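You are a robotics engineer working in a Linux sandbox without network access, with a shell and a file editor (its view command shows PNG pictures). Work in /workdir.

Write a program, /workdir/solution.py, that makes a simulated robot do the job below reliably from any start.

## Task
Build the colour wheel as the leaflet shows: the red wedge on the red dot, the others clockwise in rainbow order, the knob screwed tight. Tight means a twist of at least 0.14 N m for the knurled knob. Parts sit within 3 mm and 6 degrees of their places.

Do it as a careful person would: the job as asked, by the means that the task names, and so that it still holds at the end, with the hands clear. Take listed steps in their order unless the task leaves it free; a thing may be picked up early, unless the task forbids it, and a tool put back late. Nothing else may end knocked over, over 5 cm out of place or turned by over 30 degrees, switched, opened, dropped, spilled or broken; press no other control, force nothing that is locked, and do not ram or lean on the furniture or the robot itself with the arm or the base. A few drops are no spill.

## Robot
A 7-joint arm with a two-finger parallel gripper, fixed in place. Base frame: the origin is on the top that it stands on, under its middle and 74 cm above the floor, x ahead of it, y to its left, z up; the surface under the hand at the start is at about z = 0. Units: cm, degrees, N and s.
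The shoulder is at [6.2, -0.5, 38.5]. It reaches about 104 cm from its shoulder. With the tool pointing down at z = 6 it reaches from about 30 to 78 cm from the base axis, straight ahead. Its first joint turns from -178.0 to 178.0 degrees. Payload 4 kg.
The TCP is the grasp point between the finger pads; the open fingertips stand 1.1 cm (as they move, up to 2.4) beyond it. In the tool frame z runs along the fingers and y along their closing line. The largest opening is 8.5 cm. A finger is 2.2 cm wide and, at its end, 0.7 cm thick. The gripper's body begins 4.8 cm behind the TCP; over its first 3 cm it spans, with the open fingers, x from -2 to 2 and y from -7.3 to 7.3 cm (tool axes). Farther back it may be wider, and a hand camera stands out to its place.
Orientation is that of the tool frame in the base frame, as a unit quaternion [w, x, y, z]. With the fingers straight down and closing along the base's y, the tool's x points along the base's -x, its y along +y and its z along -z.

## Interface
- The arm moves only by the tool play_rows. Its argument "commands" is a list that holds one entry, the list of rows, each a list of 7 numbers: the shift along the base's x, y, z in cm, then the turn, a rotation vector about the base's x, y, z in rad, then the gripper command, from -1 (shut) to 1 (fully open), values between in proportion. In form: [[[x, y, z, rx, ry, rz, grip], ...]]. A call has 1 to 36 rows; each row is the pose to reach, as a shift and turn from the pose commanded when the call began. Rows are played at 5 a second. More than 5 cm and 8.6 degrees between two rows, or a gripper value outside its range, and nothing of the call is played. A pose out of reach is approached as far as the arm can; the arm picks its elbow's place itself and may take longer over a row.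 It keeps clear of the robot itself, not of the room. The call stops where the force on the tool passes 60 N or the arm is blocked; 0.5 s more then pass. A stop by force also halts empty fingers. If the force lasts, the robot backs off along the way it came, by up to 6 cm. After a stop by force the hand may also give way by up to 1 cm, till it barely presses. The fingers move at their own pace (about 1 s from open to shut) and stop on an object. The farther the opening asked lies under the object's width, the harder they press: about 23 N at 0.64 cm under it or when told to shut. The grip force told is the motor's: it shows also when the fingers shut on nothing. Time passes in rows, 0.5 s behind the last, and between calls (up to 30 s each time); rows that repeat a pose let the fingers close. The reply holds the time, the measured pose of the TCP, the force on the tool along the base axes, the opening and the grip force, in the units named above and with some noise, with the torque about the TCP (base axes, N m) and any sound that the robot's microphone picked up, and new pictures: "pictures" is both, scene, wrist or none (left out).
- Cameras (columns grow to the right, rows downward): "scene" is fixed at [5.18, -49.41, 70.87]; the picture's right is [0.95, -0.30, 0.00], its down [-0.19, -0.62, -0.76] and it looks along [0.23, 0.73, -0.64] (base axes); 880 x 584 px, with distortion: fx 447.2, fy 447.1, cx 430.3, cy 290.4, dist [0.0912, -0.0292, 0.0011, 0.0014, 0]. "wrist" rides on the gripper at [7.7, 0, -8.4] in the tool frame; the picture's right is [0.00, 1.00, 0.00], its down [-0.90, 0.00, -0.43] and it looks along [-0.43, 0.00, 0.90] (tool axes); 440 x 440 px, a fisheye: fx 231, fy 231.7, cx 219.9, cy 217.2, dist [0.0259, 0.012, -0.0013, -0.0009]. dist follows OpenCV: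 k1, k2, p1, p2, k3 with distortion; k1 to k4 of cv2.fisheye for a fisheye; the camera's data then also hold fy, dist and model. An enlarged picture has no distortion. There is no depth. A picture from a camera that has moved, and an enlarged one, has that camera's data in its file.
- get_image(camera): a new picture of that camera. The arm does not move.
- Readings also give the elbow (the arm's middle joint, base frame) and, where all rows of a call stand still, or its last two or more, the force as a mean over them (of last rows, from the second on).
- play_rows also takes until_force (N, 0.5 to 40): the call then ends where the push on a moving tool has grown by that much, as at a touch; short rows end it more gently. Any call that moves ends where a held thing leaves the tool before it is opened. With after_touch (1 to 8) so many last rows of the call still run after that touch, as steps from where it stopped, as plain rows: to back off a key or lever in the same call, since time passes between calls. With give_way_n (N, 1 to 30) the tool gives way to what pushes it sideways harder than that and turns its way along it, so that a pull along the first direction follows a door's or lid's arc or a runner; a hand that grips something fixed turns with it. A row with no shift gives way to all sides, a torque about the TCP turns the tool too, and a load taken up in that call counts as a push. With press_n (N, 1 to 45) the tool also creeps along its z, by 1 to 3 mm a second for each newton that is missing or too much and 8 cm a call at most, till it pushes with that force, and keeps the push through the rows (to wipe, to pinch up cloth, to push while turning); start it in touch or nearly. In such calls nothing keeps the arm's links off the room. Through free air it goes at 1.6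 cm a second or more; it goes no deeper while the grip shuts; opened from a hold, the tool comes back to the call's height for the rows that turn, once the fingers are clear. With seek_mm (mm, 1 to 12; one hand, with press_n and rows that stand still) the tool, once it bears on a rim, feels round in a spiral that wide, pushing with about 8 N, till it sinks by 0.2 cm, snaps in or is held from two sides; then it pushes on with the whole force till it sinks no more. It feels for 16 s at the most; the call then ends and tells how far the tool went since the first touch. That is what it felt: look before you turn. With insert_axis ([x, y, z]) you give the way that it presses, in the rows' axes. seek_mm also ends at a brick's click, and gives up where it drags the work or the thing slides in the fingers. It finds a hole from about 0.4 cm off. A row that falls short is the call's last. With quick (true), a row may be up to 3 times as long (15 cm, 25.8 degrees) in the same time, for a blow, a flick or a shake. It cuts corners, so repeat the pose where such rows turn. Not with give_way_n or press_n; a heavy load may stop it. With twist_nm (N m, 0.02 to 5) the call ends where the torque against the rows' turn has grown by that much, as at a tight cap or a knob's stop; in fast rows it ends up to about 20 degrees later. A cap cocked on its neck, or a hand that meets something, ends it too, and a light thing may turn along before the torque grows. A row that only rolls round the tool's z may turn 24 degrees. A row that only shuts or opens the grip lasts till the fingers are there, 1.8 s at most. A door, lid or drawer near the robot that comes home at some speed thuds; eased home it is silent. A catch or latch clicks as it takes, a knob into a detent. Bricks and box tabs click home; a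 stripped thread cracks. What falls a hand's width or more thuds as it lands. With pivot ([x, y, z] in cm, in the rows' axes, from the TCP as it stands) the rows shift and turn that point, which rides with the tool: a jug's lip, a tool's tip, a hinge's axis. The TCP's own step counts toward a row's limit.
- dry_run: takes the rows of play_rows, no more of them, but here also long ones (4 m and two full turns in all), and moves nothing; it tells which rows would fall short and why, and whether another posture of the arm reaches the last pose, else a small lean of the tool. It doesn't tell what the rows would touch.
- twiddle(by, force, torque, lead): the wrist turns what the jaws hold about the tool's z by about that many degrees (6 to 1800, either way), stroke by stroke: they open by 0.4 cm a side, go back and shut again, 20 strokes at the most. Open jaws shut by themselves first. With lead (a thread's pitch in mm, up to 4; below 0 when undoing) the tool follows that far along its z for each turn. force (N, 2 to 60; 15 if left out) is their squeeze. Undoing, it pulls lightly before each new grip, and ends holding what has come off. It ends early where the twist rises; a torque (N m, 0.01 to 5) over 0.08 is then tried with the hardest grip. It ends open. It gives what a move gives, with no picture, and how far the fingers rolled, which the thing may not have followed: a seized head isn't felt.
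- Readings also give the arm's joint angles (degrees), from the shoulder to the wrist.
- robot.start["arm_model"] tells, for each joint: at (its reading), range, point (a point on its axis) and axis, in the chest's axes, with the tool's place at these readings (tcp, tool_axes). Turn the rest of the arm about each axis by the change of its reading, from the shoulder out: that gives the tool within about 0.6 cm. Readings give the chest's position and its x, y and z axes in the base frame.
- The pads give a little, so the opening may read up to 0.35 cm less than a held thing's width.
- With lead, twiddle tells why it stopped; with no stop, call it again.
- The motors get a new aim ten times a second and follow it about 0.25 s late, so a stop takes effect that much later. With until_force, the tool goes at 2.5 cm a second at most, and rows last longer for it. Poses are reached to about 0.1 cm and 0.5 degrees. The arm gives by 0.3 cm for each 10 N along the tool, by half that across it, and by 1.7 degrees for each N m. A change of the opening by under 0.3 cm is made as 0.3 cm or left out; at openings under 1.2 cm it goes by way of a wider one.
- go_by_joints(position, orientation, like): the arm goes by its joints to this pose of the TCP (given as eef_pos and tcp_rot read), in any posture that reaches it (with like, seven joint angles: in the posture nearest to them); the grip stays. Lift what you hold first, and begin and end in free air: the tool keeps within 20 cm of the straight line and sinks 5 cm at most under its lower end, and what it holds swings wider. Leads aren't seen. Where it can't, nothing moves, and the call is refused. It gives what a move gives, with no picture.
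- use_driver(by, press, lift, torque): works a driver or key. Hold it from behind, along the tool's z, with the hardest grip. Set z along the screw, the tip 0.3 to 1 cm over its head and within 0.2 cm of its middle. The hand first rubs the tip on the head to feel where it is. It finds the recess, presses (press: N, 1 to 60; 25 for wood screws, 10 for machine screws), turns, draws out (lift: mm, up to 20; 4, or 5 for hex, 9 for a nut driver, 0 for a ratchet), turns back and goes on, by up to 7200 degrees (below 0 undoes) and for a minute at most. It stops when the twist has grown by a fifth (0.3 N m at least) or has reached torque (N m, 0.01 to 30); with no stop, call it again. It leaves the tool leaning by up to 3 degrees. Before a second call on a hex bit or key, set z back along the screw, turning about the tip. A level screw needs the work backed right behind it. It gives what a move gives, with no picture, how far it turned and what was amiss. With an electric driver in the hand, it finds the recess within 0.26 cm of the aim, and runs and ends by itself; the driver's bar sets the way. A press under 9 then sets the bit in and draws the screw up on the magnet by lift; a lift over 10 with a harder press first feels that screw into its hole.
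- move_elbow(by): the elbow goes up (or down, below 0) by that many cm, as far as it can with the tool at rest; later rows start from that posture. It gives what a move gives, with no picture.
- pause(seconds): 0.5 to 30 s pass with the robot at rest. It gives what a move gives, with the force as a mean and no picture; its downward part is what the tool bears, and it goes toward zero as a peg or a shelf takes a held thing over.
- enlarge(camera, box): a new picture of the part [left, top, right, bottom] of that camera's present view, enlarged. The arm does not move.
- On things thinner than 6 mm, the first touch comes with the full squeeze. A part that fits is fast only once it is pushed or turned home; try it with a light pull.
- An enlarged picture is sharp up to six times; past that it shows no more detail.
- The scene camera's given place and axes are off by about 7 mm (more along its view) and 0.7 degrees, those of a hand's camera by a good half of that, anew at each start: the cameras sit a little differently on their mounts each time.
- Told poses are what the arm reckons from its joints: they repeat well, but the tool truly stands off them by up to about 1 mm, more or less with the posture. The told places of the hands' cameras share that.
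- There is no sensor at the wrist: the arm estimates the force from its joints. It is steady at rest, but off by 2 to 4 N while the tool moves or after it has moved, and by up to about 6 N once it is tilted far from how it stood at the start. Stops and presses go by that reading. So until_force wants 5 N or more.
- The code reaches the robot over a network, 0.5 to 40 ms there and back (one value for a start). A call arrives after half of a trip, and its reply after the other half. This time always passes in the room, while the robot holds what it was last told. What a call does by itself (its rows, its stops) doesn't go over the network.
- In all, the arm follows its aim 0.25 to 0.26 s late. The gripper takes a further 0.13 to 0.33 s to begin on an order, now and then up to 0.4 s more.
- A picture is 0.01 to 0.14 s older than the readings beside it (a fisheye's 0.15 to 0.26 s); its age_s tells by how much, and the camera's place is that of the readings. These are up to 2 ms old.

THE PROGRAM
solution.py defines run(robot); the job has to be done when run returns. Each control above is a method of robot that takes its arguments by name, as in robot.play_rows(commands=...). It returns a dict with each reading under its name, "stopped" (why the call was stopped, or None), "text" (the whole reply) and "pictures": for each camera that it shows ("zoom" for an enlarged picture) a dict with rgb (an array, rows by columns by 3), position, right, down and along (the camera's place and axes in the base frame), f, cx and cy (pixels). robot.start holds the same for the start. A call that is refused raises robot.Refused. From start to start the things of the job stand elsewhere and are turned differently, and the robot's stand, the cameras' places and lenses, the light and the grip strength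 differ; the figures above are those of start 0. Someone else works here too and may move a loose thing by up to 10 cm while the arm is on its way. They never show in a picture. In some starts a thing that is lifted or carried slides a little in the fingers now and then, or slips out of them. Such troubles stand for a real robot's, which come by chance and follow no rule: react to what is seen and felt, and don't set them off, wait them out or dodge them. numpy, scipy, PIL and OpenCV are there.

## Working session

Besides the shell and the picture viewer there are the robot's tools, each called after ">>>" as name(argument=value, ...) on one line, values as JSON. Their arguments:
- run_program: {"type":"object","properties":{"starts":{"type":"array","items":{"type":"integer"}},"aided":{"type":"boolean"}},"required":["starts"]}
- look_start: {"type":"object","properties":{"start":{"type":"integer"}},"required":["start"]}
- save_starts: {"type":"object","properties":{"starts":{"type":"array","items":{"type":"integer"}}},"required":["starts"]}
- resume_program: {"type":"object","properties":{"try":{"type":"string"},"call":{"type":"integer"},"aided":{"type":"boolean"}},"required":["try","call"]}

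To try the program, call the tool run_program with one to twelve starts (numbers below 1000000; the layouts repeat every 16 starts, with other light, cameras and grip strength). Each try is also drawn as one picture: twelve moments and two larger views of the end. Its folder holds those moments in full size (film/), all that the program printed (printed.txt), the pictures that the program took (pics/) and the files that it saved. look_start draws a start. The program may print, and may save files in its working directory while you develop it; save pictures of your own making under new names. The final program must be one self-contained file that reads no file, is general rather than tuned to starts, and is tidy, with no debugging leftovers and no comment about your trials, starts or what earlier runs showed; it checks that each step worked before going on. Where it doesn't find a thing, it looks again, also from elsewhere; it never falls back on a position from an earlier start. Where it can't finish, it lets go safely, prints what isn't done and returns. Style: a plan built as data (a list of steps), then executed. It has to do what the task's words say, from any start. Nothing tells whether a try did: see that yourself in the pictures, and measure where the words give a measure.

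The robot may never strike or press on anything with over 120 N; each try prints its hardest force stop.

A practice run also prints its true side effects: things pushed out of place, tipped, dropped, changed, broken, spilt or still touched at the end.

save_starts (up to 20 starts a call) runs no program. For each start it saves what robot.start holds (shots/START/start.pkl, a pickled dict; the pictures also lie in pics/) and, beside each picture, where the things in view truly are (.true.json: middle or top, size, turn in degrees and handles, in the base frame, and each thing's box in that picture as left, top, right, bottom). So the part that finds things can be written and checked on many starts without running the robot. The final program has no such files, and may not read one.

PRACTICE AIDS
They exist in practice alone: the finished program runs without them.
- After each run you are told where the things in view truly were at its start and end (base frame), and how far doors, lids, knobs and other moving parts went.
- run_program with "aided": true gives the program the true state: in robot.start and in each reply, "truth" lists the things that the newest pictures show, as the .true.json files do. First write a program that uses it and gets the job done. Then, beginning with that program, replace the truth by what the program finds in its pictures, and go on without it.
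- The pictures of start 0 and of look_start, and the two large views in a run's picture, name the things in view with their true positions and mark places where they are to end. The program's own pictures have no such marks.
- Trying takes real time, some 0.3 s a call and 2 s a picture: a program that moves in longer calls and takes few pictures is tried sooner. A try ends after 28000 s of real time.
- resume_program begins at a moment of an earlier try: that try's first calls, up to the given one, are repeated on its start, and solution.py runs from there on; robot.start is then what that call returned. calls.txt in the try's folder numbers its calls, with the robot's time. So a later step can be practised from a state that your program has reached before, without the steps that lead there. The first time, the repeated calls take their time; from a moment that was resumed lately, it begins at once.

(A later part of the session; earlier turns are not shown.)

View /workdir/pics/ov0.png

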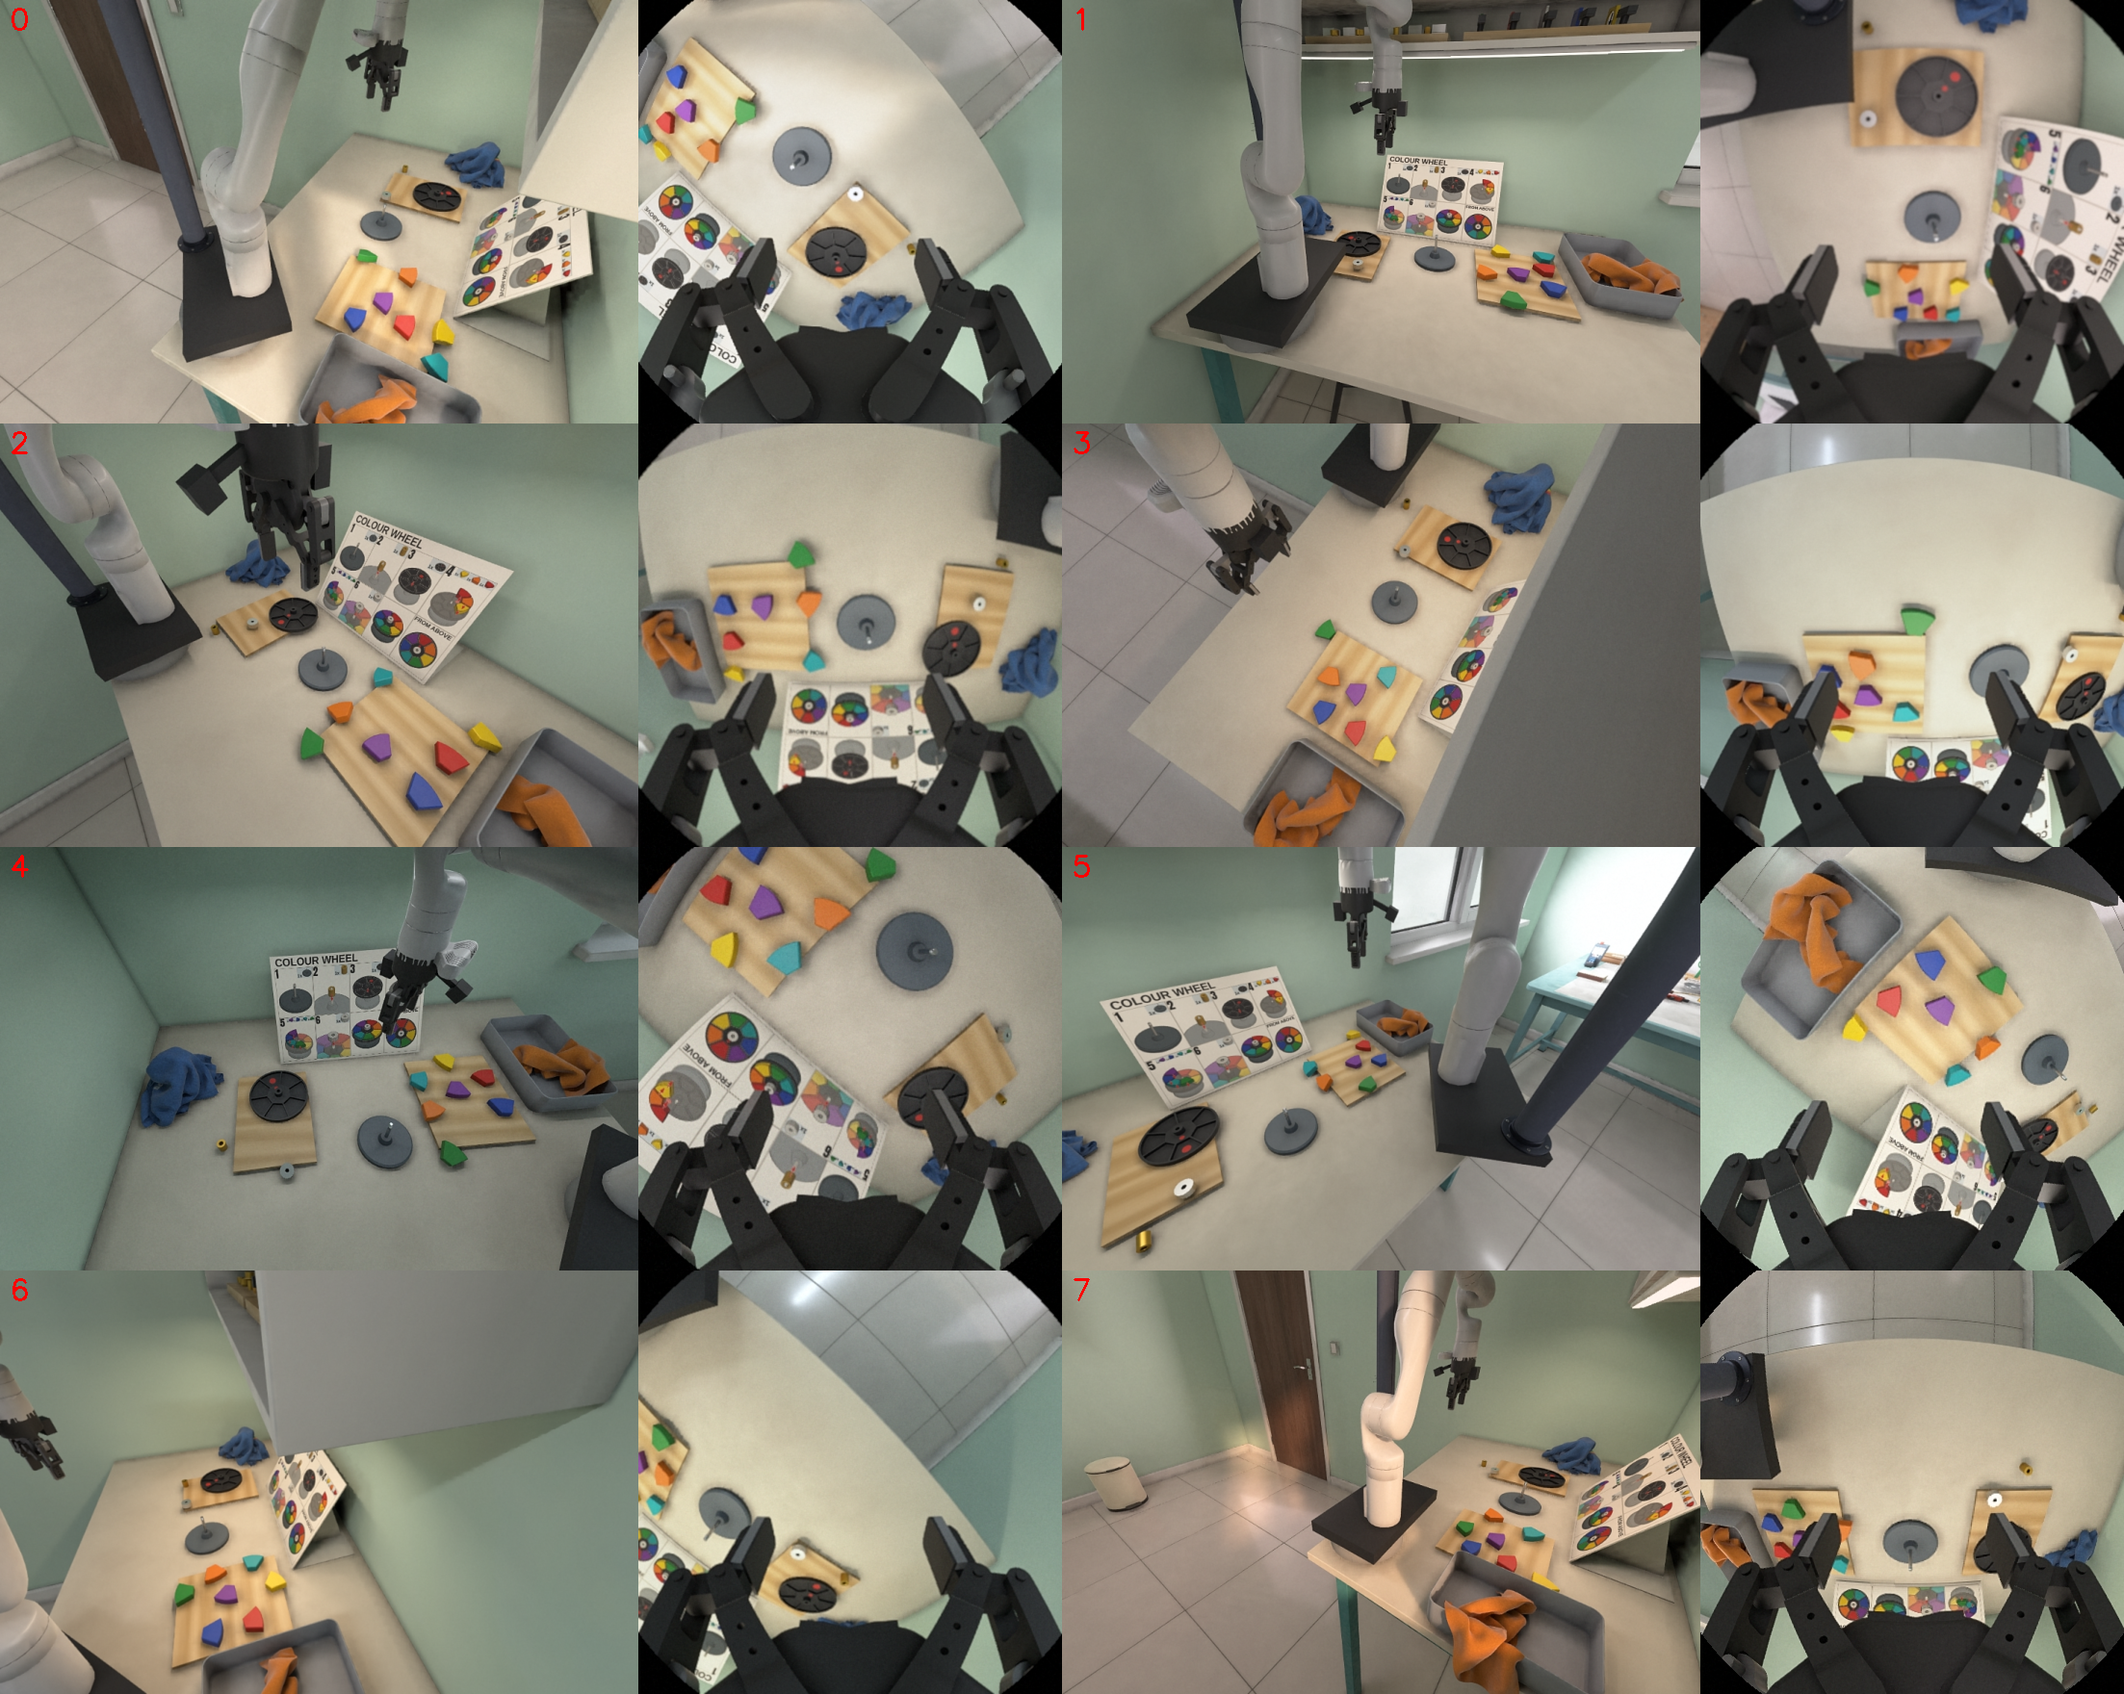

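View /workdir/pics/ov1.png

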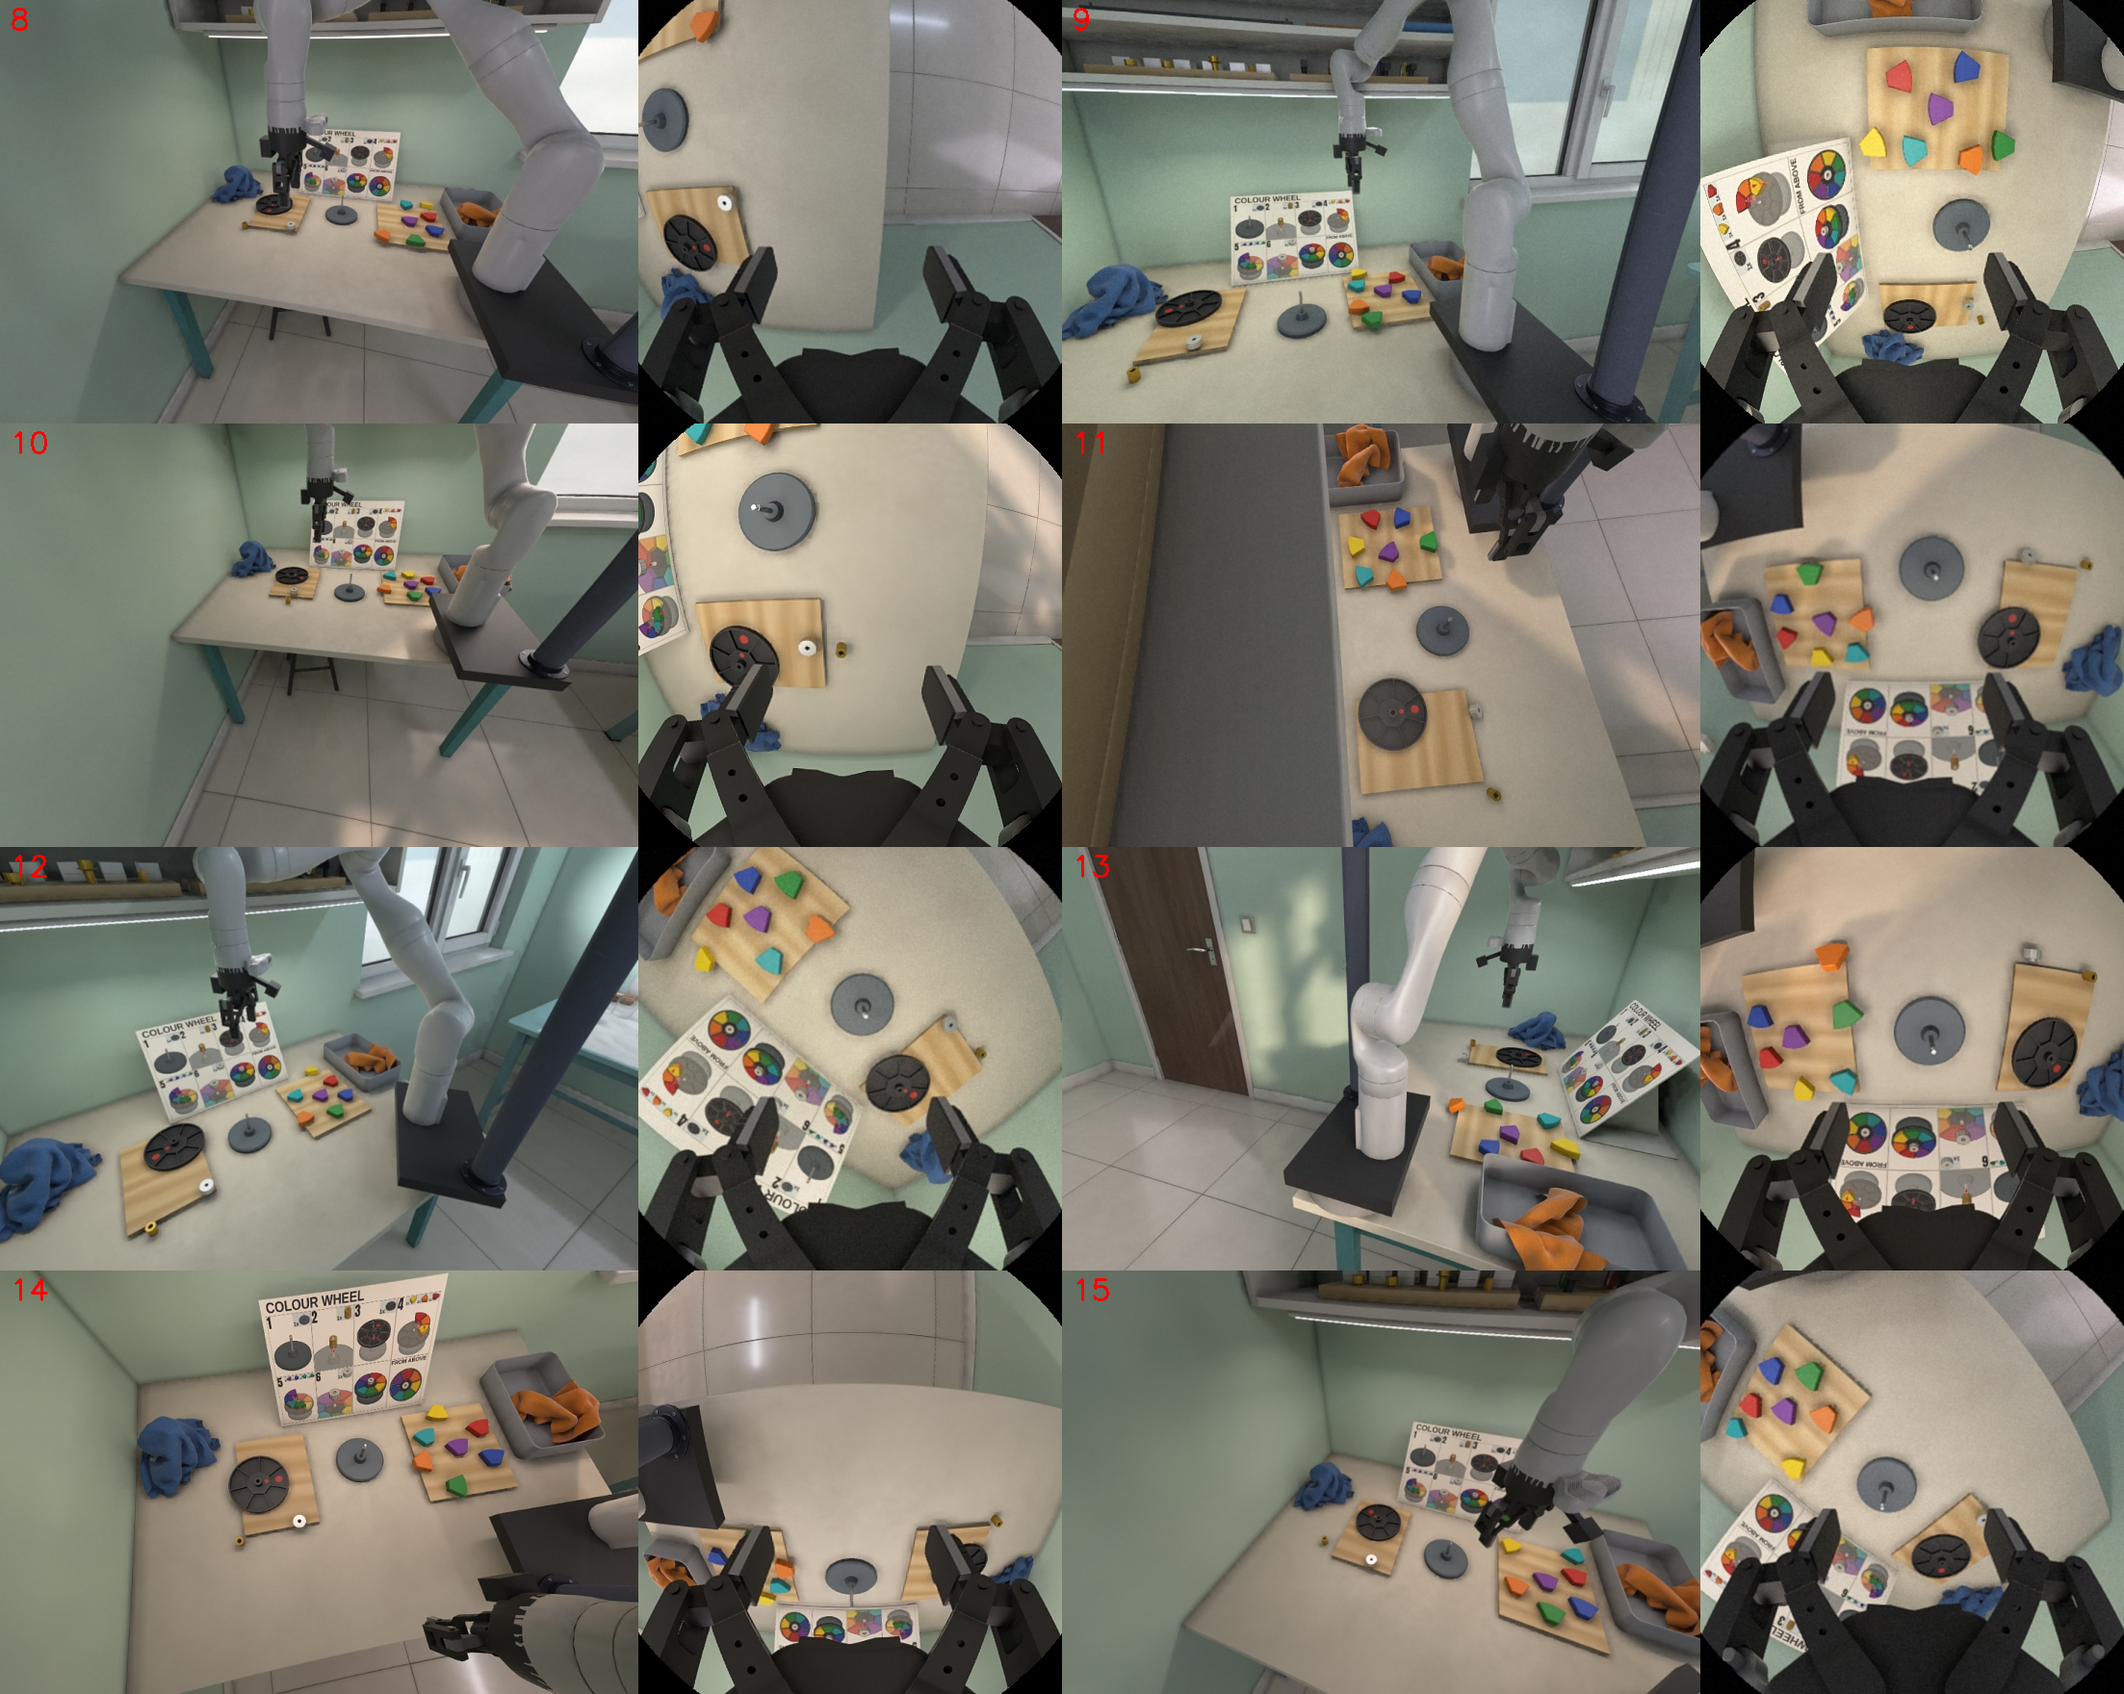

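```bash
cd /workdir; cat > tr.py <<'E'
import pickle, json
for s in range(16):
    st=pickle.load(open(f'shots/{s}/start.pkl','rb'))
    T={}
    for c in('scene','wrist'):
        for t in json.load(open(f'shots/{s}/pics/000_{c}.true.json'))['things']: T[t['name']]=t
    if s<5: continue
    print('==',s,st['eef_pos'],st['joint angles'])
    print('   '+'; '.join(f"{n.split()[-1] if 'wedge' not in n else n.replace(' wedge','')} {t['centre']}"+(f" T{t['tilt']}" if t.get('tilt') else '') for n,t in T.items() if n not in('polishing cloth',)))
E
python3 tr.py; python3 -c "
import cv2
for i in range(1,9): print(cv2.imread(f'runs/003_start1/pics/00{i}_zoom.png').shape)"
cat > solution.py <<'E'
def run(robot):
    for box in ([350,10,480,110],[470,0,610,110],[360,110,480,215],[470,100,600,200]):
        robot.enlarge(camera='scene',box=box)
E
```

```text
== 5 [34.32, -15.19, 34.35] [-8.0, 6.0, 22.9, 112.9, -2.9, 61.6, -148.3]
   stand [47.4, 17.0, 4.6]; bush [64.1, 41.6, 1.0] T90; wheel [72.7, 21.5, 2.5]; red [34.3, -18.9, 2.2]; orange [43.5, 0.4, 1.9] T31; yellow [40.1, -25.8, 1.8] T16; green [29.8, 0.3, 2.2]; teal [50.1, -5.2, 1.8] T23; blue [27.4, -11.4, 2.2]; purple [35.9, -9.3, 2.2]; knob [62.1, 33.2, 2.2]; wedge board [35.9, -9.3, 0.6]; tub [24.8, -31.7, 3.5]
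== 6 [32.18, 39.78, 28.1] [50.6, 29.8, -8.9, 91.3, 5.1, 59.3, 119.1]
   stand [50.0, 12.4, 4.6]; bush [66.3, 38.5, 2.5]; wheel [75.0, 28.6, 2.5]; red [33.8, -17.8, 2.2]; orange [39.8, -0.2, 2.2]; yellow [44.8, -16.3, 2.2]; green [31.9, 2.1, 2.2]; teal [47.3, -7.2, 2.2]; blue [27.4, -11.4, 2.2]; purple [36.5, -7.8, 2.2]; knob [57.8, 28.9, 2.2]
== 7 [5.4, 45.64, 31.75] [85.0, 25.1, -8.1, 91.6, 3.8, 63.7, 85.9]
   stand [33.1, 45.5, 4.6]; bush [13.8, 69.5, 1.3]; wheel [35.9, 68.8, 2.5]; red [36.5, 11.3, 2.2]; orange [28.1, 29.8, 2.2]; yellow [44.3, 9.0, 2.2]; green [23.2, 18.8, 2.2]; teal [39.3, 27.5, 2.2]; blue [27.5, 11.3, 2.2]; purple [32.0, 18.8, 2.2]; knob [20.0, 62.7, 2.2]
== 8 [54.27, 3.45, 29.33] [-29.1, 42.5, -59.0, 87.5, 37.6, 71.5, 144.7]
   stand [44.5, -33.8, 4.6]; bush [79.1, -18.3, 1.3]; wheel [73.0, -34.8, 2.5]; red [11.3, -36.4, 2.2]; orange [28.8, -21.3, 2.2]; yellow [10.7, -46.4, 1.8] T17; green [18.7, -20.8, 2.2]; teal [18.7, -44.4, 2.2]; blue [11.3, -27.4, 2.2]; purple [18.8, -31.9, 2.2]; knob [61.8, -20.2, 2.2]
== 9 [26.92, -37.24, 34.48] [-57.1, 19.4, 5.2, 94.6, -1.9, 66.2, -117.2]
   stand [43.4, -25.8, 4.6]; bush [77.4, -15.3, 1.3]; wheel [73.8, -37.6, 2.5]; red [13.3, -39.1, 2.2]; orange [27.9, -25.9, 2.2]; yellow [25.2, -44.1, 2.2]; green [24.9, -19.5, 2.2]; teal [26.3, -36.4, 2.2]; blue [11.3, -27.4, 2.2]; purple [18.8, -31.9, 2.2]; knob [67.8, -21.3, 2.2]; wedge board [18.8, -32.0, 0.6]; leaflet [44.8, -58.5, 13.3]
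== 10 [50.77, -13.83, 28.47] [11.5, 33.0, 45.1, 93.8, -25.5, 63.9, -139.5]
   stand [39.4, -25.8, 4.6]; bush [64.0, -15.5, 1.3]; wheel [66.8, -35.7, 2.5]; red [6.3, -36.4, 2.2]; orange [24.9, -27.8, 2.2]; yellow [13.8, -40.7, 2.2]; green [13.8, -23.1, 2.2]; teal [21.7, -39.5, 2.2]; blue [6.3, -27.4, 2.2]; purple [13.8, -31.9, 2.2]; knob [62.6, -21.4, 2.2]; board [63.8, -31.9, 0.6]
== 11 [22.0, 40.36, 36.1] [63.9, 19.7, -5.9, 91.0, 2.1, 69.4, 109.6]
   stand [21.4, 44.3, 4.6]; bush [17.6, 80.7, 1.3]; wheel [36.4, 62.9, 2.5]; red [35.7, 10.5, 2.2]; orange [31.7, 30.3, 2.2]; yellow [40.8, 18.8, 2.2]; green [21.4, 19.7, 2.2]; teal [39.5, 27.7, 2.2]; blue [27.5, 11.3, 2.2]; purple [32.0, 21.8, 2.2]; knob [17.9, 64.2, 1.5] T49; wedge board [32.0, 18.8, 0.6]
== 12 [52.13, 7.85, 36.81] [-27.7, 39.5, -68.9, 82.3, 36.8, 82.8, 138.9]
   stand [54.2, 10.5, 4.6]; bush [64.4, 39.8, 1.3]; wheel [72.7, 19.4, 2.5]; red [33.8, -17.8, 2.2]; orange [39.4, 2.1, 2.2]; yellow [42.8, -22.7, 1.8] T17; green [29.7, -3.1, 2.2]; teal [44.4, -7.2, 2.2]; blue [27.4, -11.4, 2.2]; purple [35.9, -9.3, 2.2]; knob [57.2, 29.2, 2.2]; leaflet [72.2, -10.1, 13.3]; wedge board [35.9, -9.3, 0.6]; board [71.2, 26.1, 0.6]
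== 13 [26.99, 47.17, 30.25] [65.7, 32.9, -0.4, 80.8, 0.2, 66.3, 113.9]
   stand [32.1, 49.5, 4.6]; bush [19.0, 80.4, 2.5]; wheel [35.9, 73.8, 2.5]; red [36.5, 16.3, 2.2]; orange [18.1, 33.0, 1.8] T29; yellow [44.2, 23.1, 2.2]; green [28.0, 34.8, 2.2]; teal [41.4, 33.1, 2.2]; blue [27.5, 16.3, 2.2]; purple [32.0, 23.8, 2.2]; knob [17.1, 67.3, 1.6] T90; leaflet [58.2, 51.7, 13.3]; wedge board [32.0, 23.8, 0.6]; board [31.9, 73.8, 0.6]
== 14 [-2.53, 44.99, 29.57] [95.0, 26.6, -8.1, 93.6, 4.2, 60.1, 75.6]
   stand [34.0, 45.2, 4.6]; bush [17.6, 79.4, 1.3]; wheel [31.5, 73.1, 2.5]; red [36.5, 11.3, 2.2]; orange [29.6, 29.5, 2.2]; yellow [43.3, 20.9, 2.2]; green [21.6, 23.1, 2.2]; teal [36.5, 26.3, 2.2]; blue [27.5, 11.3, 2.2]; purple [31.9, 18.8, 2.2]; knob [19.5, 64.4, 2.2]
== 15 [39.11, 15.51, 33.76] [-11.5, 18.1, -47.0, 104.8, 14.8, 63.6, 139.2]
   stand [53.6, 10.2, 4.6]; bush [74.6, 42.2, 1.3]; wheel [74.0, 23.3, 2.5]; red [33.8, -17.8, 2.2]; orange [38.0, -0.8, 2.2]; yellow [48.3, -9.7, 2.2]; green [29.7, -3.1, 2.2]; teal [38.3, -23.7, 2.2]; blue [27.4, -11.4, 2.2]; purple [35.9, -9.3, 2.2]; knob [61.0, 31.9, 2.2]; wedge board [35.9, -9.3, 0.6]
(580, 880, 3)
(580, 880, 3)
(580, 880, 3)
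(580, 880, 3)
(580, 880, 3)
(580, 880, 3)
(580, 880, 3)
(580, 880, 3)
```

>>> run_program(starts=[14])

```text
start 14: the program ran to its end; ended at 0 s after 4 calls; force stops 0; side effects: none; picture: runs/004_start14/film.png
truly, at the start (base frame, cm): spindle stand middle [34.0, 45.2, 4.6], turned -160.0 degrees; brass bush middle [17.6, 79.4, 1.3], turned 120.0 degrees; pocket wheel middle [31.5, 73.1, 2.5], turned -175.0 degrees; red wedge middle [36.5, 11.3, 2.2], turned -82.0 degrees; orange wedge middle [29.6, 29.5, 2.2], turned -179.0 degrees; yellow wedge middle [43.3, 20.9, 2.2], turned 74.0 degrees; green wedge middle [21.6, 23.1, 2.2], turned 167.0 degrees; teal wedge middle [36.5, 26.3, 2.2], turned -80.0 degrees; blue wedge middle [27.5, 11.3, 2.2], turned -99.0 degrees; purple wedge middle [31.9, 18.8, 2.2], turned -87.0 degrees; knurled knob middle [19.5, 64.4, 2.2], turned 65.0 degrees
truly, at the end (base frame, cm): spindle stand middle [34.0, 45.2, 4.6], turned -160.0 degrees; brass bush middle [17.6, 79.4, 1.3], turned 120.0 degrees; pocket wheel middle [31.5, 73.1, 2.5], turned -175.0 degrees; red wedge middle [36.5, 11.3, 2.2], turned -82.0 degrees; orange wedge middle [29.6, 29.5, 2.2], turned -179.0 degrees; yellow wedge middle [43.3, 20.9, 2.2], turned 74.0 degrees; green wedge middle [21.6, 23.1, 2.2], turned 167.0 degrees; teal wedge middle [36.5, 26.3, 2.2], turned -80.0 degrees; blue wedge middle [27.5, 11.3, 2.2], turned -99.0 degrees; purple wedge middle [31.9, 18.8, 2.2], turned -87.0 degrees; knurled knob middle [19.5, 64.4, 2.2], turned 65.0 degrees
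```

```bash
cd /workdir; python3 -c "
import cv2,numpy as np
I=[cv2.imread(f'runs/004_start14/pics/00{i}_zoom.png') for i in range(1,5)]
cv2.imwrite('pics/leaf.png',np.vstack([np.hstack(I[:2]),np.hstack(I[2:])]))"
```

```text
(no output)
```

View /workdir/pics/leaf.png

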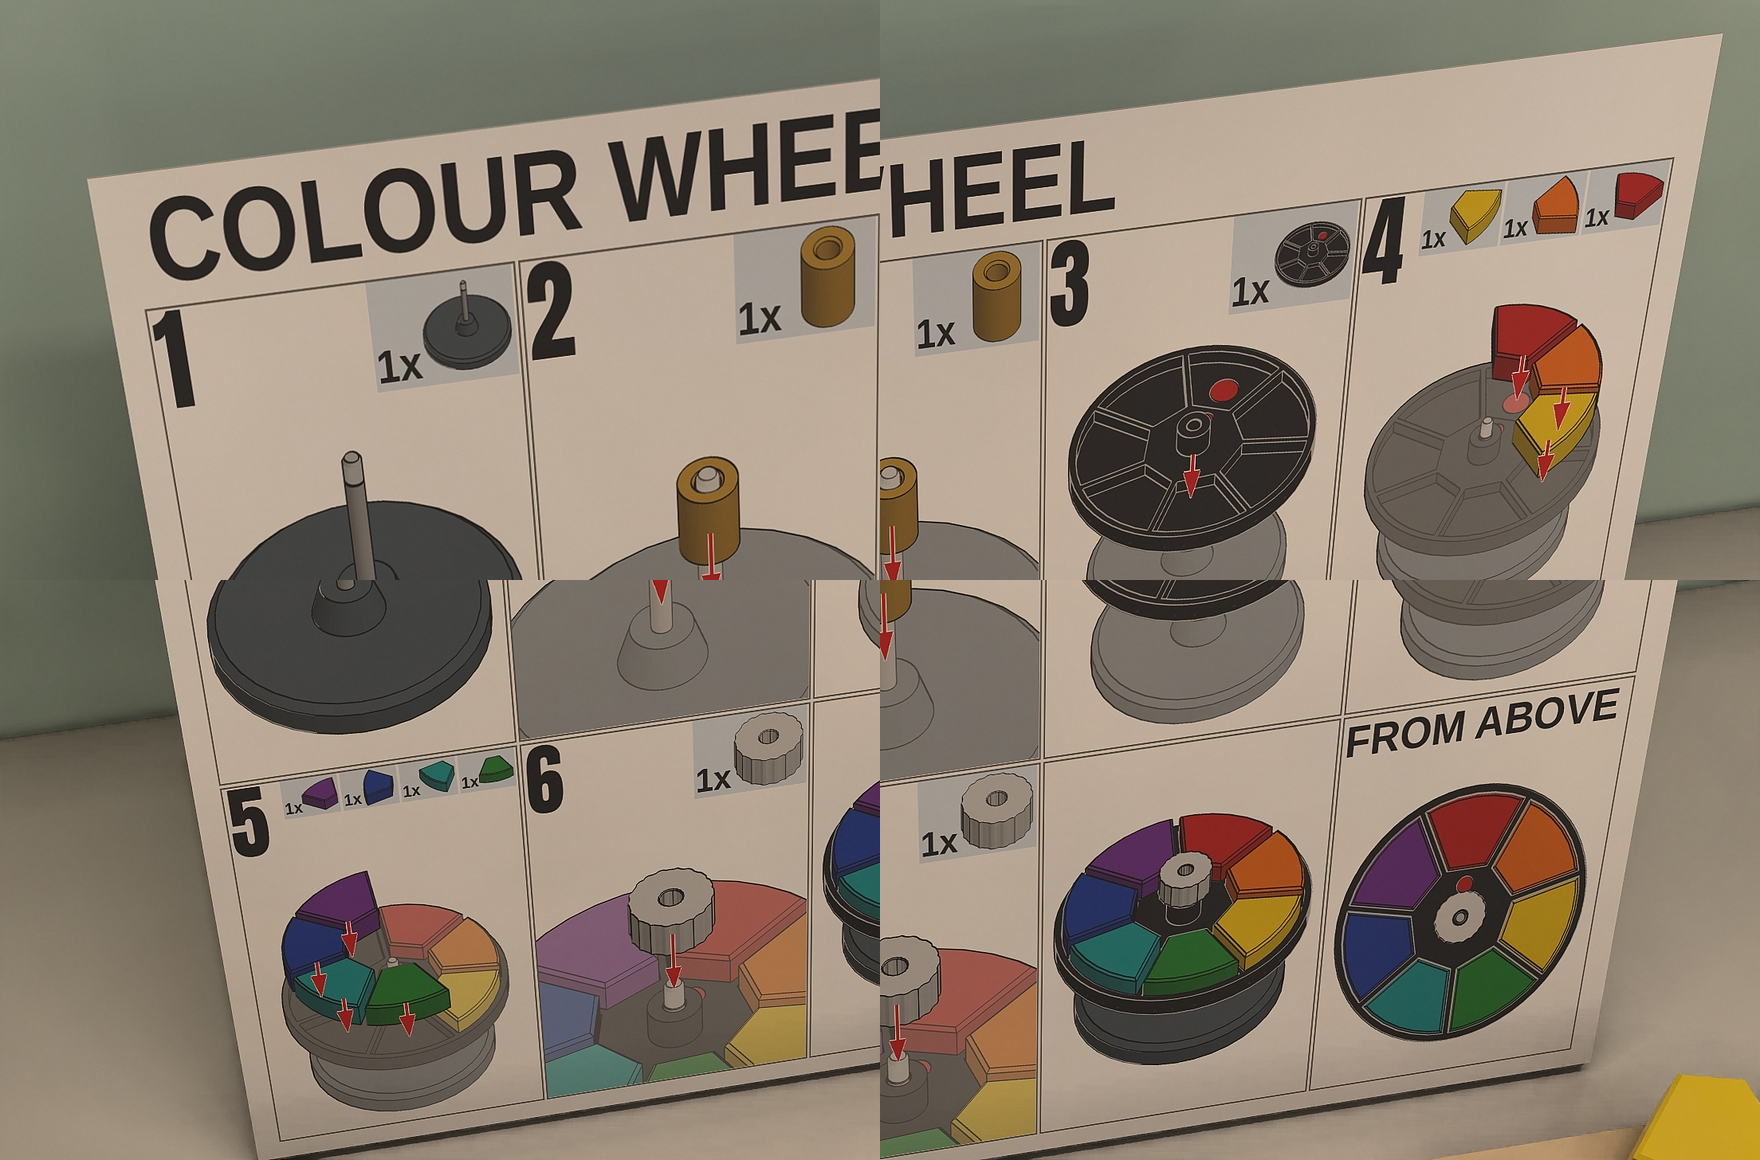

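```bash
mkdir -p /workdir/dev; cd /workdir; cat > dev/base0.py <<'E'
import numpy as np, cv2, pickle, json
from scipy.spatial.transform import Rotation as Rot
DOWN=np.diag([-1.,1.,-1.])
def rz(d): return Rot.from_euler('z',d,degrees=True).as_matrix()
def rv(v): return Rot.from_rotvec(v).as_matrix()
def down(yaw,tilt=0): return rz(yaw)@DOWN@rv([0,np.radians(tilt),0])
def q2R(q): return Rot.from_quat([q[1],q[2],q[3],q[0]]).as_matrix()
def R2q(R):
    x,y,z,w=Rot.from_matrix(R).as_quat(); return [w,x,y,z]
class A:
    def __init__(s,robot):
        s.r=robot; s.take(robot.start); s.cp,s.cR=s.p.copy(),s.R.copy(); s.g=1.; s.log=[]
    def take(s,o):
        s.o=o; s.p=np.array(o['eef_pos']); s.R=q2R(o['tcp_rot']); return o
    def go(s,p,R=None,step=3.,grip=None,hold=1,**kw):
        p=np.array(p,float); R=s.cR if R is None else R
        if grip is not None: s.g=grip
        while True:
            d=p-s.cp; w=Rot.from_matrix(R@s.cR.T).as_rotvec()
            n=int(max(1,np.ceil(np.linalg.norm(d)/step),np.ceil(np.linalg.norm(w)/0.14)))
            m=min(n,36-hold)
            rows=[[*(d*k/n),*(w*k/n),s.g] for k in range(1,m+1)]
            rows+=[rows[-1]]*hold
            o=s.take(s.r.play_rows(commands=[[list(map(float,r)) for r in rows]],**kw))
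            s.cp=s.cp+d*m/n; s.cR=rv(w*m/n)@s.cR
            if o['stopped'] or np.linalg.norm(s.cp-s.p)>1:
                print('STOP',o['stopped'],o['text']); s.cp,s.cR=s.p.copy(),s.R.copy(); return o
            if m==n: return o
    def joints(s,p,R,like=None):
        kw={} if like is None else {'like':list(map(float,like))}
        o=s.take(s.r.go_by_joints(position=list(map(float,p)),orientation=list(map(float,R2q(R))),**kw)); s.cp,s.cR=np.array(p,float),R.copy(); return o
    def err(s):
        return np.round(s.p-s.cp,3),np.round(np.degrees(Rot.from_matrix(s.R@s.cR.T).as_rotvec()),2)
    def pix(s,P):
        q=s.R.T@(np.array(P)-s.p)-[7.7,0,-8.4]
        c=np.array([[0,1,0],[-.903,0,-.4295],[-.4295,0,.903]])@q
        th=np.arctan2(np.hypot(c[0],c[1]),c[2]); return np.array([220,218])+231*th*(1+.026*th*th)*c[:2]/np.hypot(c[0],c[1]),np.linalg.norm(c)
    def zoom(s,P,rad,tag=''):
        u,d=s.pix(P); h=max(37,231*rad/d)
        o=s.r.enlarge(camera='wrist',box=[float(u[0]-h),float(u[1]-h),float(u[0]+h),float(u[1]+h)])
        s.log.append((tag,o['pictures']['zoom'],s.p.copy(),s.R.copy(),o.get('truth'))); return o
    def aim(s,P,dist,yaw,tilt=0,**kw):
        R=down(yaw,tilt); p=np.array(P)-R@(np.array([7.7,0,-8.4])+dist*np.array([-.2,0,.98]))
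        return s.go(p,R,**kw)
    def save(s): pickle.dump(s.log,open('log.pkl','wb'))
E
cat dev/base0.py > solution.py; cat >> solution.py <<'E'
def run(robot):
    a=A(robot)
    print(robot.start['truth'][:2], [m for m in dir(robot) if not m.startswith('_')])
    T={t['name']:t for t in robot.start['truth']}
    S=T['spindle stand']['centre']
    o=a.go([32,-37,22],down(-30)); print(o['text'],a.err())
    o=a.go([32,-37,22],down(-30)); print(a.err())
    print(robot.dry_run(commands=[[[0,0,-5,0,0,0,1],[50,0,-15,0,0,0,1]]]))
    for yaw in (0,60,120,180,240):
        o=a.aim(S,24,yaw); print(yaw,o['t'],o['joint angles'],a.err())
        o=a.zoom(S,9,'stand')
    print({k:v for k,v in o.items() if k not in('pictures','truth')},{k:v for k,v in o['pictures']['zoom'].items() if k!='rgb'})
    robot.get_image(camera='wrist')
    a.go(a.cp+[0,0,6])
    W=T['pocket wheel']['centre']
    for yaw in (240,180,120,60):
        o=a.aim(W,22,yaw); print(yaw,o['t'],o['joint angles'],a.err())
        a.zoom(W,9,'wheel')
        a.zoom(W,3,'hub')
    a.save()
E
```

```text
(no output)
```

>>> run_program(starts=[2], aided=true)

```text
start 2: the program ran to its end; ended at 25 s after 27 calls; force stops 0; side effects: none; picture: runs/005_start2/film.png
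truly, at the start (base frame, cm): spindle stand middle [32.6, -36.9, 4.6], turned -80.0 degrees; brass bush middle [16.8, -6.3, 1.3], turned 0.0 degrees; pocket wheel middle [38.9, -15.5, 2.5], turned 95.0 degrees; red wedge middle [36.4, -68.7, 2.2], turned -82.0 degrees; orange wedge middle [27.2, -49.2, 2.1], turned -32.0 degrees; yellow wedge middle [46.2, -70.6, 1.8], turned -121.0 degrees; green wedge middle [18.0, -50.4, 1.9], turned 41.0 degrees; teal wedge middle [41.9, -49.0, 2.0], turned 30.0 degrees; blue wedge middle [27.4, -68.7, 2.2], turned -99.0 degrees; purple wedge middle [27.9, -59.3, 2.2], turned -20.0 degrees; knurled knob middle [26.4, -11.9, 2.2], turned 137.0 degrees; wedge board middle [32.0, -61.2, 0.6], turned -90.0 degrees
truly, at the end (base frame, cm): spindle stand middle [32.6, -36.9, 4.6], turned -80.0 degrees; brass bush middle [16.8, -6.3, 1.3], turned 0.0 degrees; pocket wheel middle [38.9, -15.5, 2.5], turned 95.0 degrees; red wedge middle [36.4, -68.7, 2.2], turned -82.0 degrees; orange wedge middle [27.2, -49.2, 2.1], turned -32.0 degrees; yellow wedge middle [46.2, -70.6, 1.8], turned -121.0 degrees; green wedge middle [18.0, -50.4, 1.9], turned 41.0 degrees; teal wedge middle [41.9, -49.0, 2.0], turned 30.0 degrees; blue wedge middle [27.4, -68.7, 2.2], turned -99.0 degrees; purple wedge middle [27.9, -59.3, 2.2], turned -20.0 degrees; knurled knob middle [26.4, -11.9, 2.2], turned 137.0 degrees; wheel board middle [31.9, -11.2, 0.6], turned -90.0 degrees; blue t-shirt middle [43.8, 13.6, 3.5], its own corners (two of the hem, then the upper outer ends) [[35.8, 14.1, 0.2], [43.4, 15.9, 0.1], [45.5, 3.7, 0.1], [37.8, 20.9, 0.3]], the middle of its top edge [53.1, 8.3, 0.2], 17% lying open; colour wheel leaflet middle [58.5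, -35.2, 13.3], turned -90.0 degrees
 3.9]}, {'name': 'green wedge', 'centre': [18.0, -50.4, 1.9], 'size': [5.9, 4.3, 2.0], 'yaw': 41.0, 'tilt': 19, 'foot_top_z': [-0.2, 4.0]}, {'name': 'teal wedge', 'centre': [41.9, -49.0, 2.0], 'size': [5.9, 4.3, 2.0], 'yaw': 30.0, 'tilt': 24, 'foot_top_z': [-0.3, 4.3]}, {'name': 'blue wedge', 'centre': [27.4, -68.7, 2.2], 'size': [5.9, 4.3, 2.0], 'yaw': -99.0, 'tilt': 0, 'foot_top_z': [1.2, 3.2]}, {'name': 'purple wedge', 'centre': [27.9, -59.3, 2.2], 'size': [5.9, 4.3, 2.0], 'yaw': -20.0, 'tilt': 0, 'foot_top_z': [1.2, 3.2]}, {'name': 'knurled knob', 'centre': [26.4, -11.9, 2.2], 'size': [3.2, 3.2, 2.0], 'yaw': 137.0, 'tilt': 0, 'foot_top_z': [1.2, 3.2]}, {'name': 'colour wheel leaflet', 'centre': [58.5, -35.2, 13.3], 'size': [42.0, 19.3, 26.5], 'yaw': -90.0, 'tilt': 0, 'foot_top_z': [0.0, 26.5]}, {'name': 'wedge board', 'centre': [32.0, -61.2, 0.6], 'size': [23.0, 26.0, 1.2], 'yaw': -90.0, 'tilt': 0, 'foot_top_z': [0.0, 1.2]}, {'name': 'wheel board', 'centre': [31.9, -11.2, 0.6], 'size': [19.0, 26.0, 1.2], 'yaw': -90.0, 'tilt': 0, 'foot_top_z': [0.0, 1.2]}], 'pictures': {}}
0 4.7 [-51.8, 36.1, -0.5, 97.8, 0.3, 46.4, -128.8] (array([ 0.03, -0.01,  0.01]), array([ 0.34,  0.11, -0.11]))
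60 7.1 [-62.5, 34.6, -17.0, 103.6, 13.8, 43.9, -81.7] (array([-0.02 ,  0.019,  0.01 ]), array([0., 0., 0.]))
120 9.5 [-76.2, 36.1, -33.0, 106.7, 27.3, 45.0, -31.4] (array([ 0.02 , -0.041,  0.01 ]), array([-0.26,  0.02, -0.  ]))
180 11.8 [-88.8, 43.2, -49.3, 104.0, 40.9, 52.3, 20.7] (array([-0.  , -0.01,  0.01]), array([-0.11, -0.23,  0.11]))
240 14.2 [-92.7, 52.6, -61.8, 97.7, 51.5, 62.9, 74.4] (array([ 0.03 , -0.029,  0.02 ]), array([ 0.11, -0.2 ,  0.  ]))
{'stopped': None, 'text': '2.14 times; it has an f, cx and cy of its own', '2.14 times; it has an f, cx and cy of its own': ''} {'position': array([ 35.01, -32.87,  28.27]), 'right': array([ 0.8657, -0.5006,  0.0015]), 'down': array([-0.4537, -0.7832,  0.4252]), 'along': array([-0.2116, -0.3688, -0.9051]), 'f': 494.3, 'cx': 221.5, 'cy': 364.1, 'age_s': 0.23}
240 18.0 [-68.2, 46.2, -56.4, 120.2, 56.5, 46.1, 35.6] (array([-0.04 ,  0.058, -0.03 ]), array([ 0. ,  0. , -0.1]))
180 20.5 [-58.1, 36.9, -42.1, 125.5, 45.9, 34.1, -18.4] (array([-0.01, -0.01,  0.01]), array([-0.11,  0.  , -0.23]))
120 22.9 [-41.3, 32.3, -25.6, 125.4, 29.2, 27.9, -66.8] (array([ 0.06 ,  0.002, -0.04 ]), array([ 0.14, -0.21,  0.1 ]))
60 25.3 [-26.9, 32.1, -9.1, 120.2, 10.3, 28.4, -109.9] (array([ 0.   , -0.028, -0.02 ]), array([-0.1 , -0.06,  0.  ]))
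```

```bash
cd /workdir; ls runs/005_start2 runs/005_start2/pics | tr '\n' ' '; cut -c1-420 runs/005_start2/printed.txt | head -24; cat > dev/mont.py <<'E'
import sys,cv2,numpy as np
out=sys.argv[1]; cols=int(sys.argv[2]); size=int(sys.argv[3]); I=[]
for f in sys.argv[4:]:
    im=cv2.imread(f); s=size/max(im.shape[:2]); im=cv2.resize(im,None,fx=s,fy=s,interpolation=cv2.INTER_AREA if s<1 else cv2.INTER_CUBIC)
    cv2.putText(im,f.split('/')[-1][:7],(4,14),0,.45,(255,0,255),1); I.append(im)
H=max(i.shape[0] for i in I); W=max(i.shape[1] for i in I)
I=[np.pad(i,((0,H-i.shape[0]),(0,W-i.shape[1]),(0,0))) for i in I]
while len(I)%cols: I.append(I[0]*0)
cv2.imwrite(out,np.vstack([np.hstack(I[i:i+cols]) for i in range(0,len(I),cols)]))
E
python3 dev/mont.py pics/m.png 4 440 runs/005_start2/pics/*zoom.png
```

```text
runs/005_start2: calls.txt film film.png log.pkl pics printed.txt solution.py  runs/005_start2/pics: 000_scene.json 000_scene.png 000_wrist.json 000_wrist.png 005_zoom.json 005_zoom.png 008_zoom.json 008_zoom.png 010_zoom.json 010_zoom.png 012_zoom.json 012_zoom.png 015_zoom.json 015_zoom.png 016_wrist.json 016_wrist.png 019_zoom.json 019_zoom.png 020_zoom.json 020_zoom.png 023_zoom.json 023_zoom.png 024_zoom.json 024_zoom.png 026_zoom.json 026_zoom.png 027_zoom.json 027_zoom.png 029_zoom.json 029_zoom.png 030_zoom.json 030_zoom.png [{'name': 'spindle stand', 'centre': [32.6, -36.9, 4.6], 'size': [13.0, 13.0, 9.3], 'yaw': -80.0, 'tilt': 0, 'foot_top_z': [0.0, 9.3]}, {'name': 'brass bush', 'centre': [16.8, -6.3, 1.3], 'size': [2.0, 1.9, 2.5], 'yaw': 0.0, 'tilt': 0, 'foot_top_z': [0.0, 2.5]}] ['Refused', 'start']
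t: 2.2
eef_pos: [32.05, -36.93, 21.94]
tcp_rot: [-0.001, 0.257, 0.966, 0.001]
wrist_force: [-1.2, -0.6, -0.2]
wrist_torque: [0.11, 0.0, 0.07]
grip_width: 8.51
finger_force: 0.1
joint angles: [-49.4, 31.8, 8.3, 101.2, -5.9, 47.5, -149.4]
elbow: [20.11, -17.21, 74.19]
joints allow a turn about the tool's z of: [80.0, -360.0]
chest position: [-0.0, -0.0, 38.5]
chest axes: [[1.0, 0.0, 0.0], [0.0, 1.0, 0.0], [0.0, 0.0, 1.0]] (array([ 0.05,  0.07, -0.06]), array([0.14, 0.08, 0.2 ]))
(array([ 0.03,  0.07, -0.07]), array([ 0.11, -0.03,  0.2 ]))
{'stopped': None, 'text': 'would fall short: row 2 (row 2: joint 7 at its end (1 is at the shoulder); short by 13.3 cm and 0.0 degrees; no clear posture reaches the last pose from here)', 'would fall short': 'row 2 (row 2: joint 7 at its end (1 is at the shoulder); short by 13.3 cm and 0.0 degrees; no clear posture reaches the last pose from here)', 'truth': [{'name': 'spindle stand', 'centre': [32.6, -36.9, 4.6], 's
0 4.7 [-51.8, 36.1, -0.5, 97.8, 0.3, 46.4, -128.8] (array([ 0.03, -0.01,  0.01]), array([ 0.34,  0.11, -0.11]))
60 7.1 [-62.5, 34.6, -17.0, 103.6, 13.8, 43.9, -81.7] (array([-0.02 ,  0.019,  0.01 ]), array([0., 0., 0.]))
120 9.5 [-76.2, 36.1, -33.0, 106.7, 27.3, 45.0, -31.4] (array([ 0.02 , -0.041,  0.01 ]), array([-0.26,  0.02, -0.  ]))
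180 11.8 [-88.8, 43.2, -49.3, 104.0, 40.9, 52.3, 20.7] (array([-0.  , -0.01,  0.01]), array([-0.11, -0.23,  0.11]))
240 14.2 [-92.7, 52.6, -61.8, 97.7, 51.5, 62.9, 74.4] (array([ 0.03 , -0.029,  0.02 ]), array([ 0.11, -0.2 ,  0.  ]))
{'stopped': None, 'text': '2.14 times; it has an f, cx and cy of its own', '2.14 times; it has an f, cx and cy of its own': ''} {'position': array([ 35.01, -32.87,  28.27]), 'right': array([ 0.8657, -0.5006,  0.0015]), 'down': array([-0.4537, -0.7832,  0.4252]), 'along': array([-0.2116, -0.3688, -0.9051]), 'f': 494.3, 'cx': 221.5, 'cy': 364.1, 'age_s': 0.23}
240 18.0 [-68.2, 46.2, -56.4, 120.2, 56.5, 46.1, 35.6] (array([-0.04 ,  0.058, -0.03 ]), array([ 0. ,  0. , -0.1]))
180 20.5 [-58.1, 36.9, -42.1, 125.5, 45.9, 34.1, -18.4] (array([-0.01, -0.01,  0.01]), array([-0.11,  0.  , -0.23]))
120 22.9 [-41.3, 32.3, -25.6, 125.4, 29.2, 27.9, -66.8] (array([ 0.06 ,  0.002, -0.04 ]), array([ 0.14, -0.21,  0.1 ]))
```

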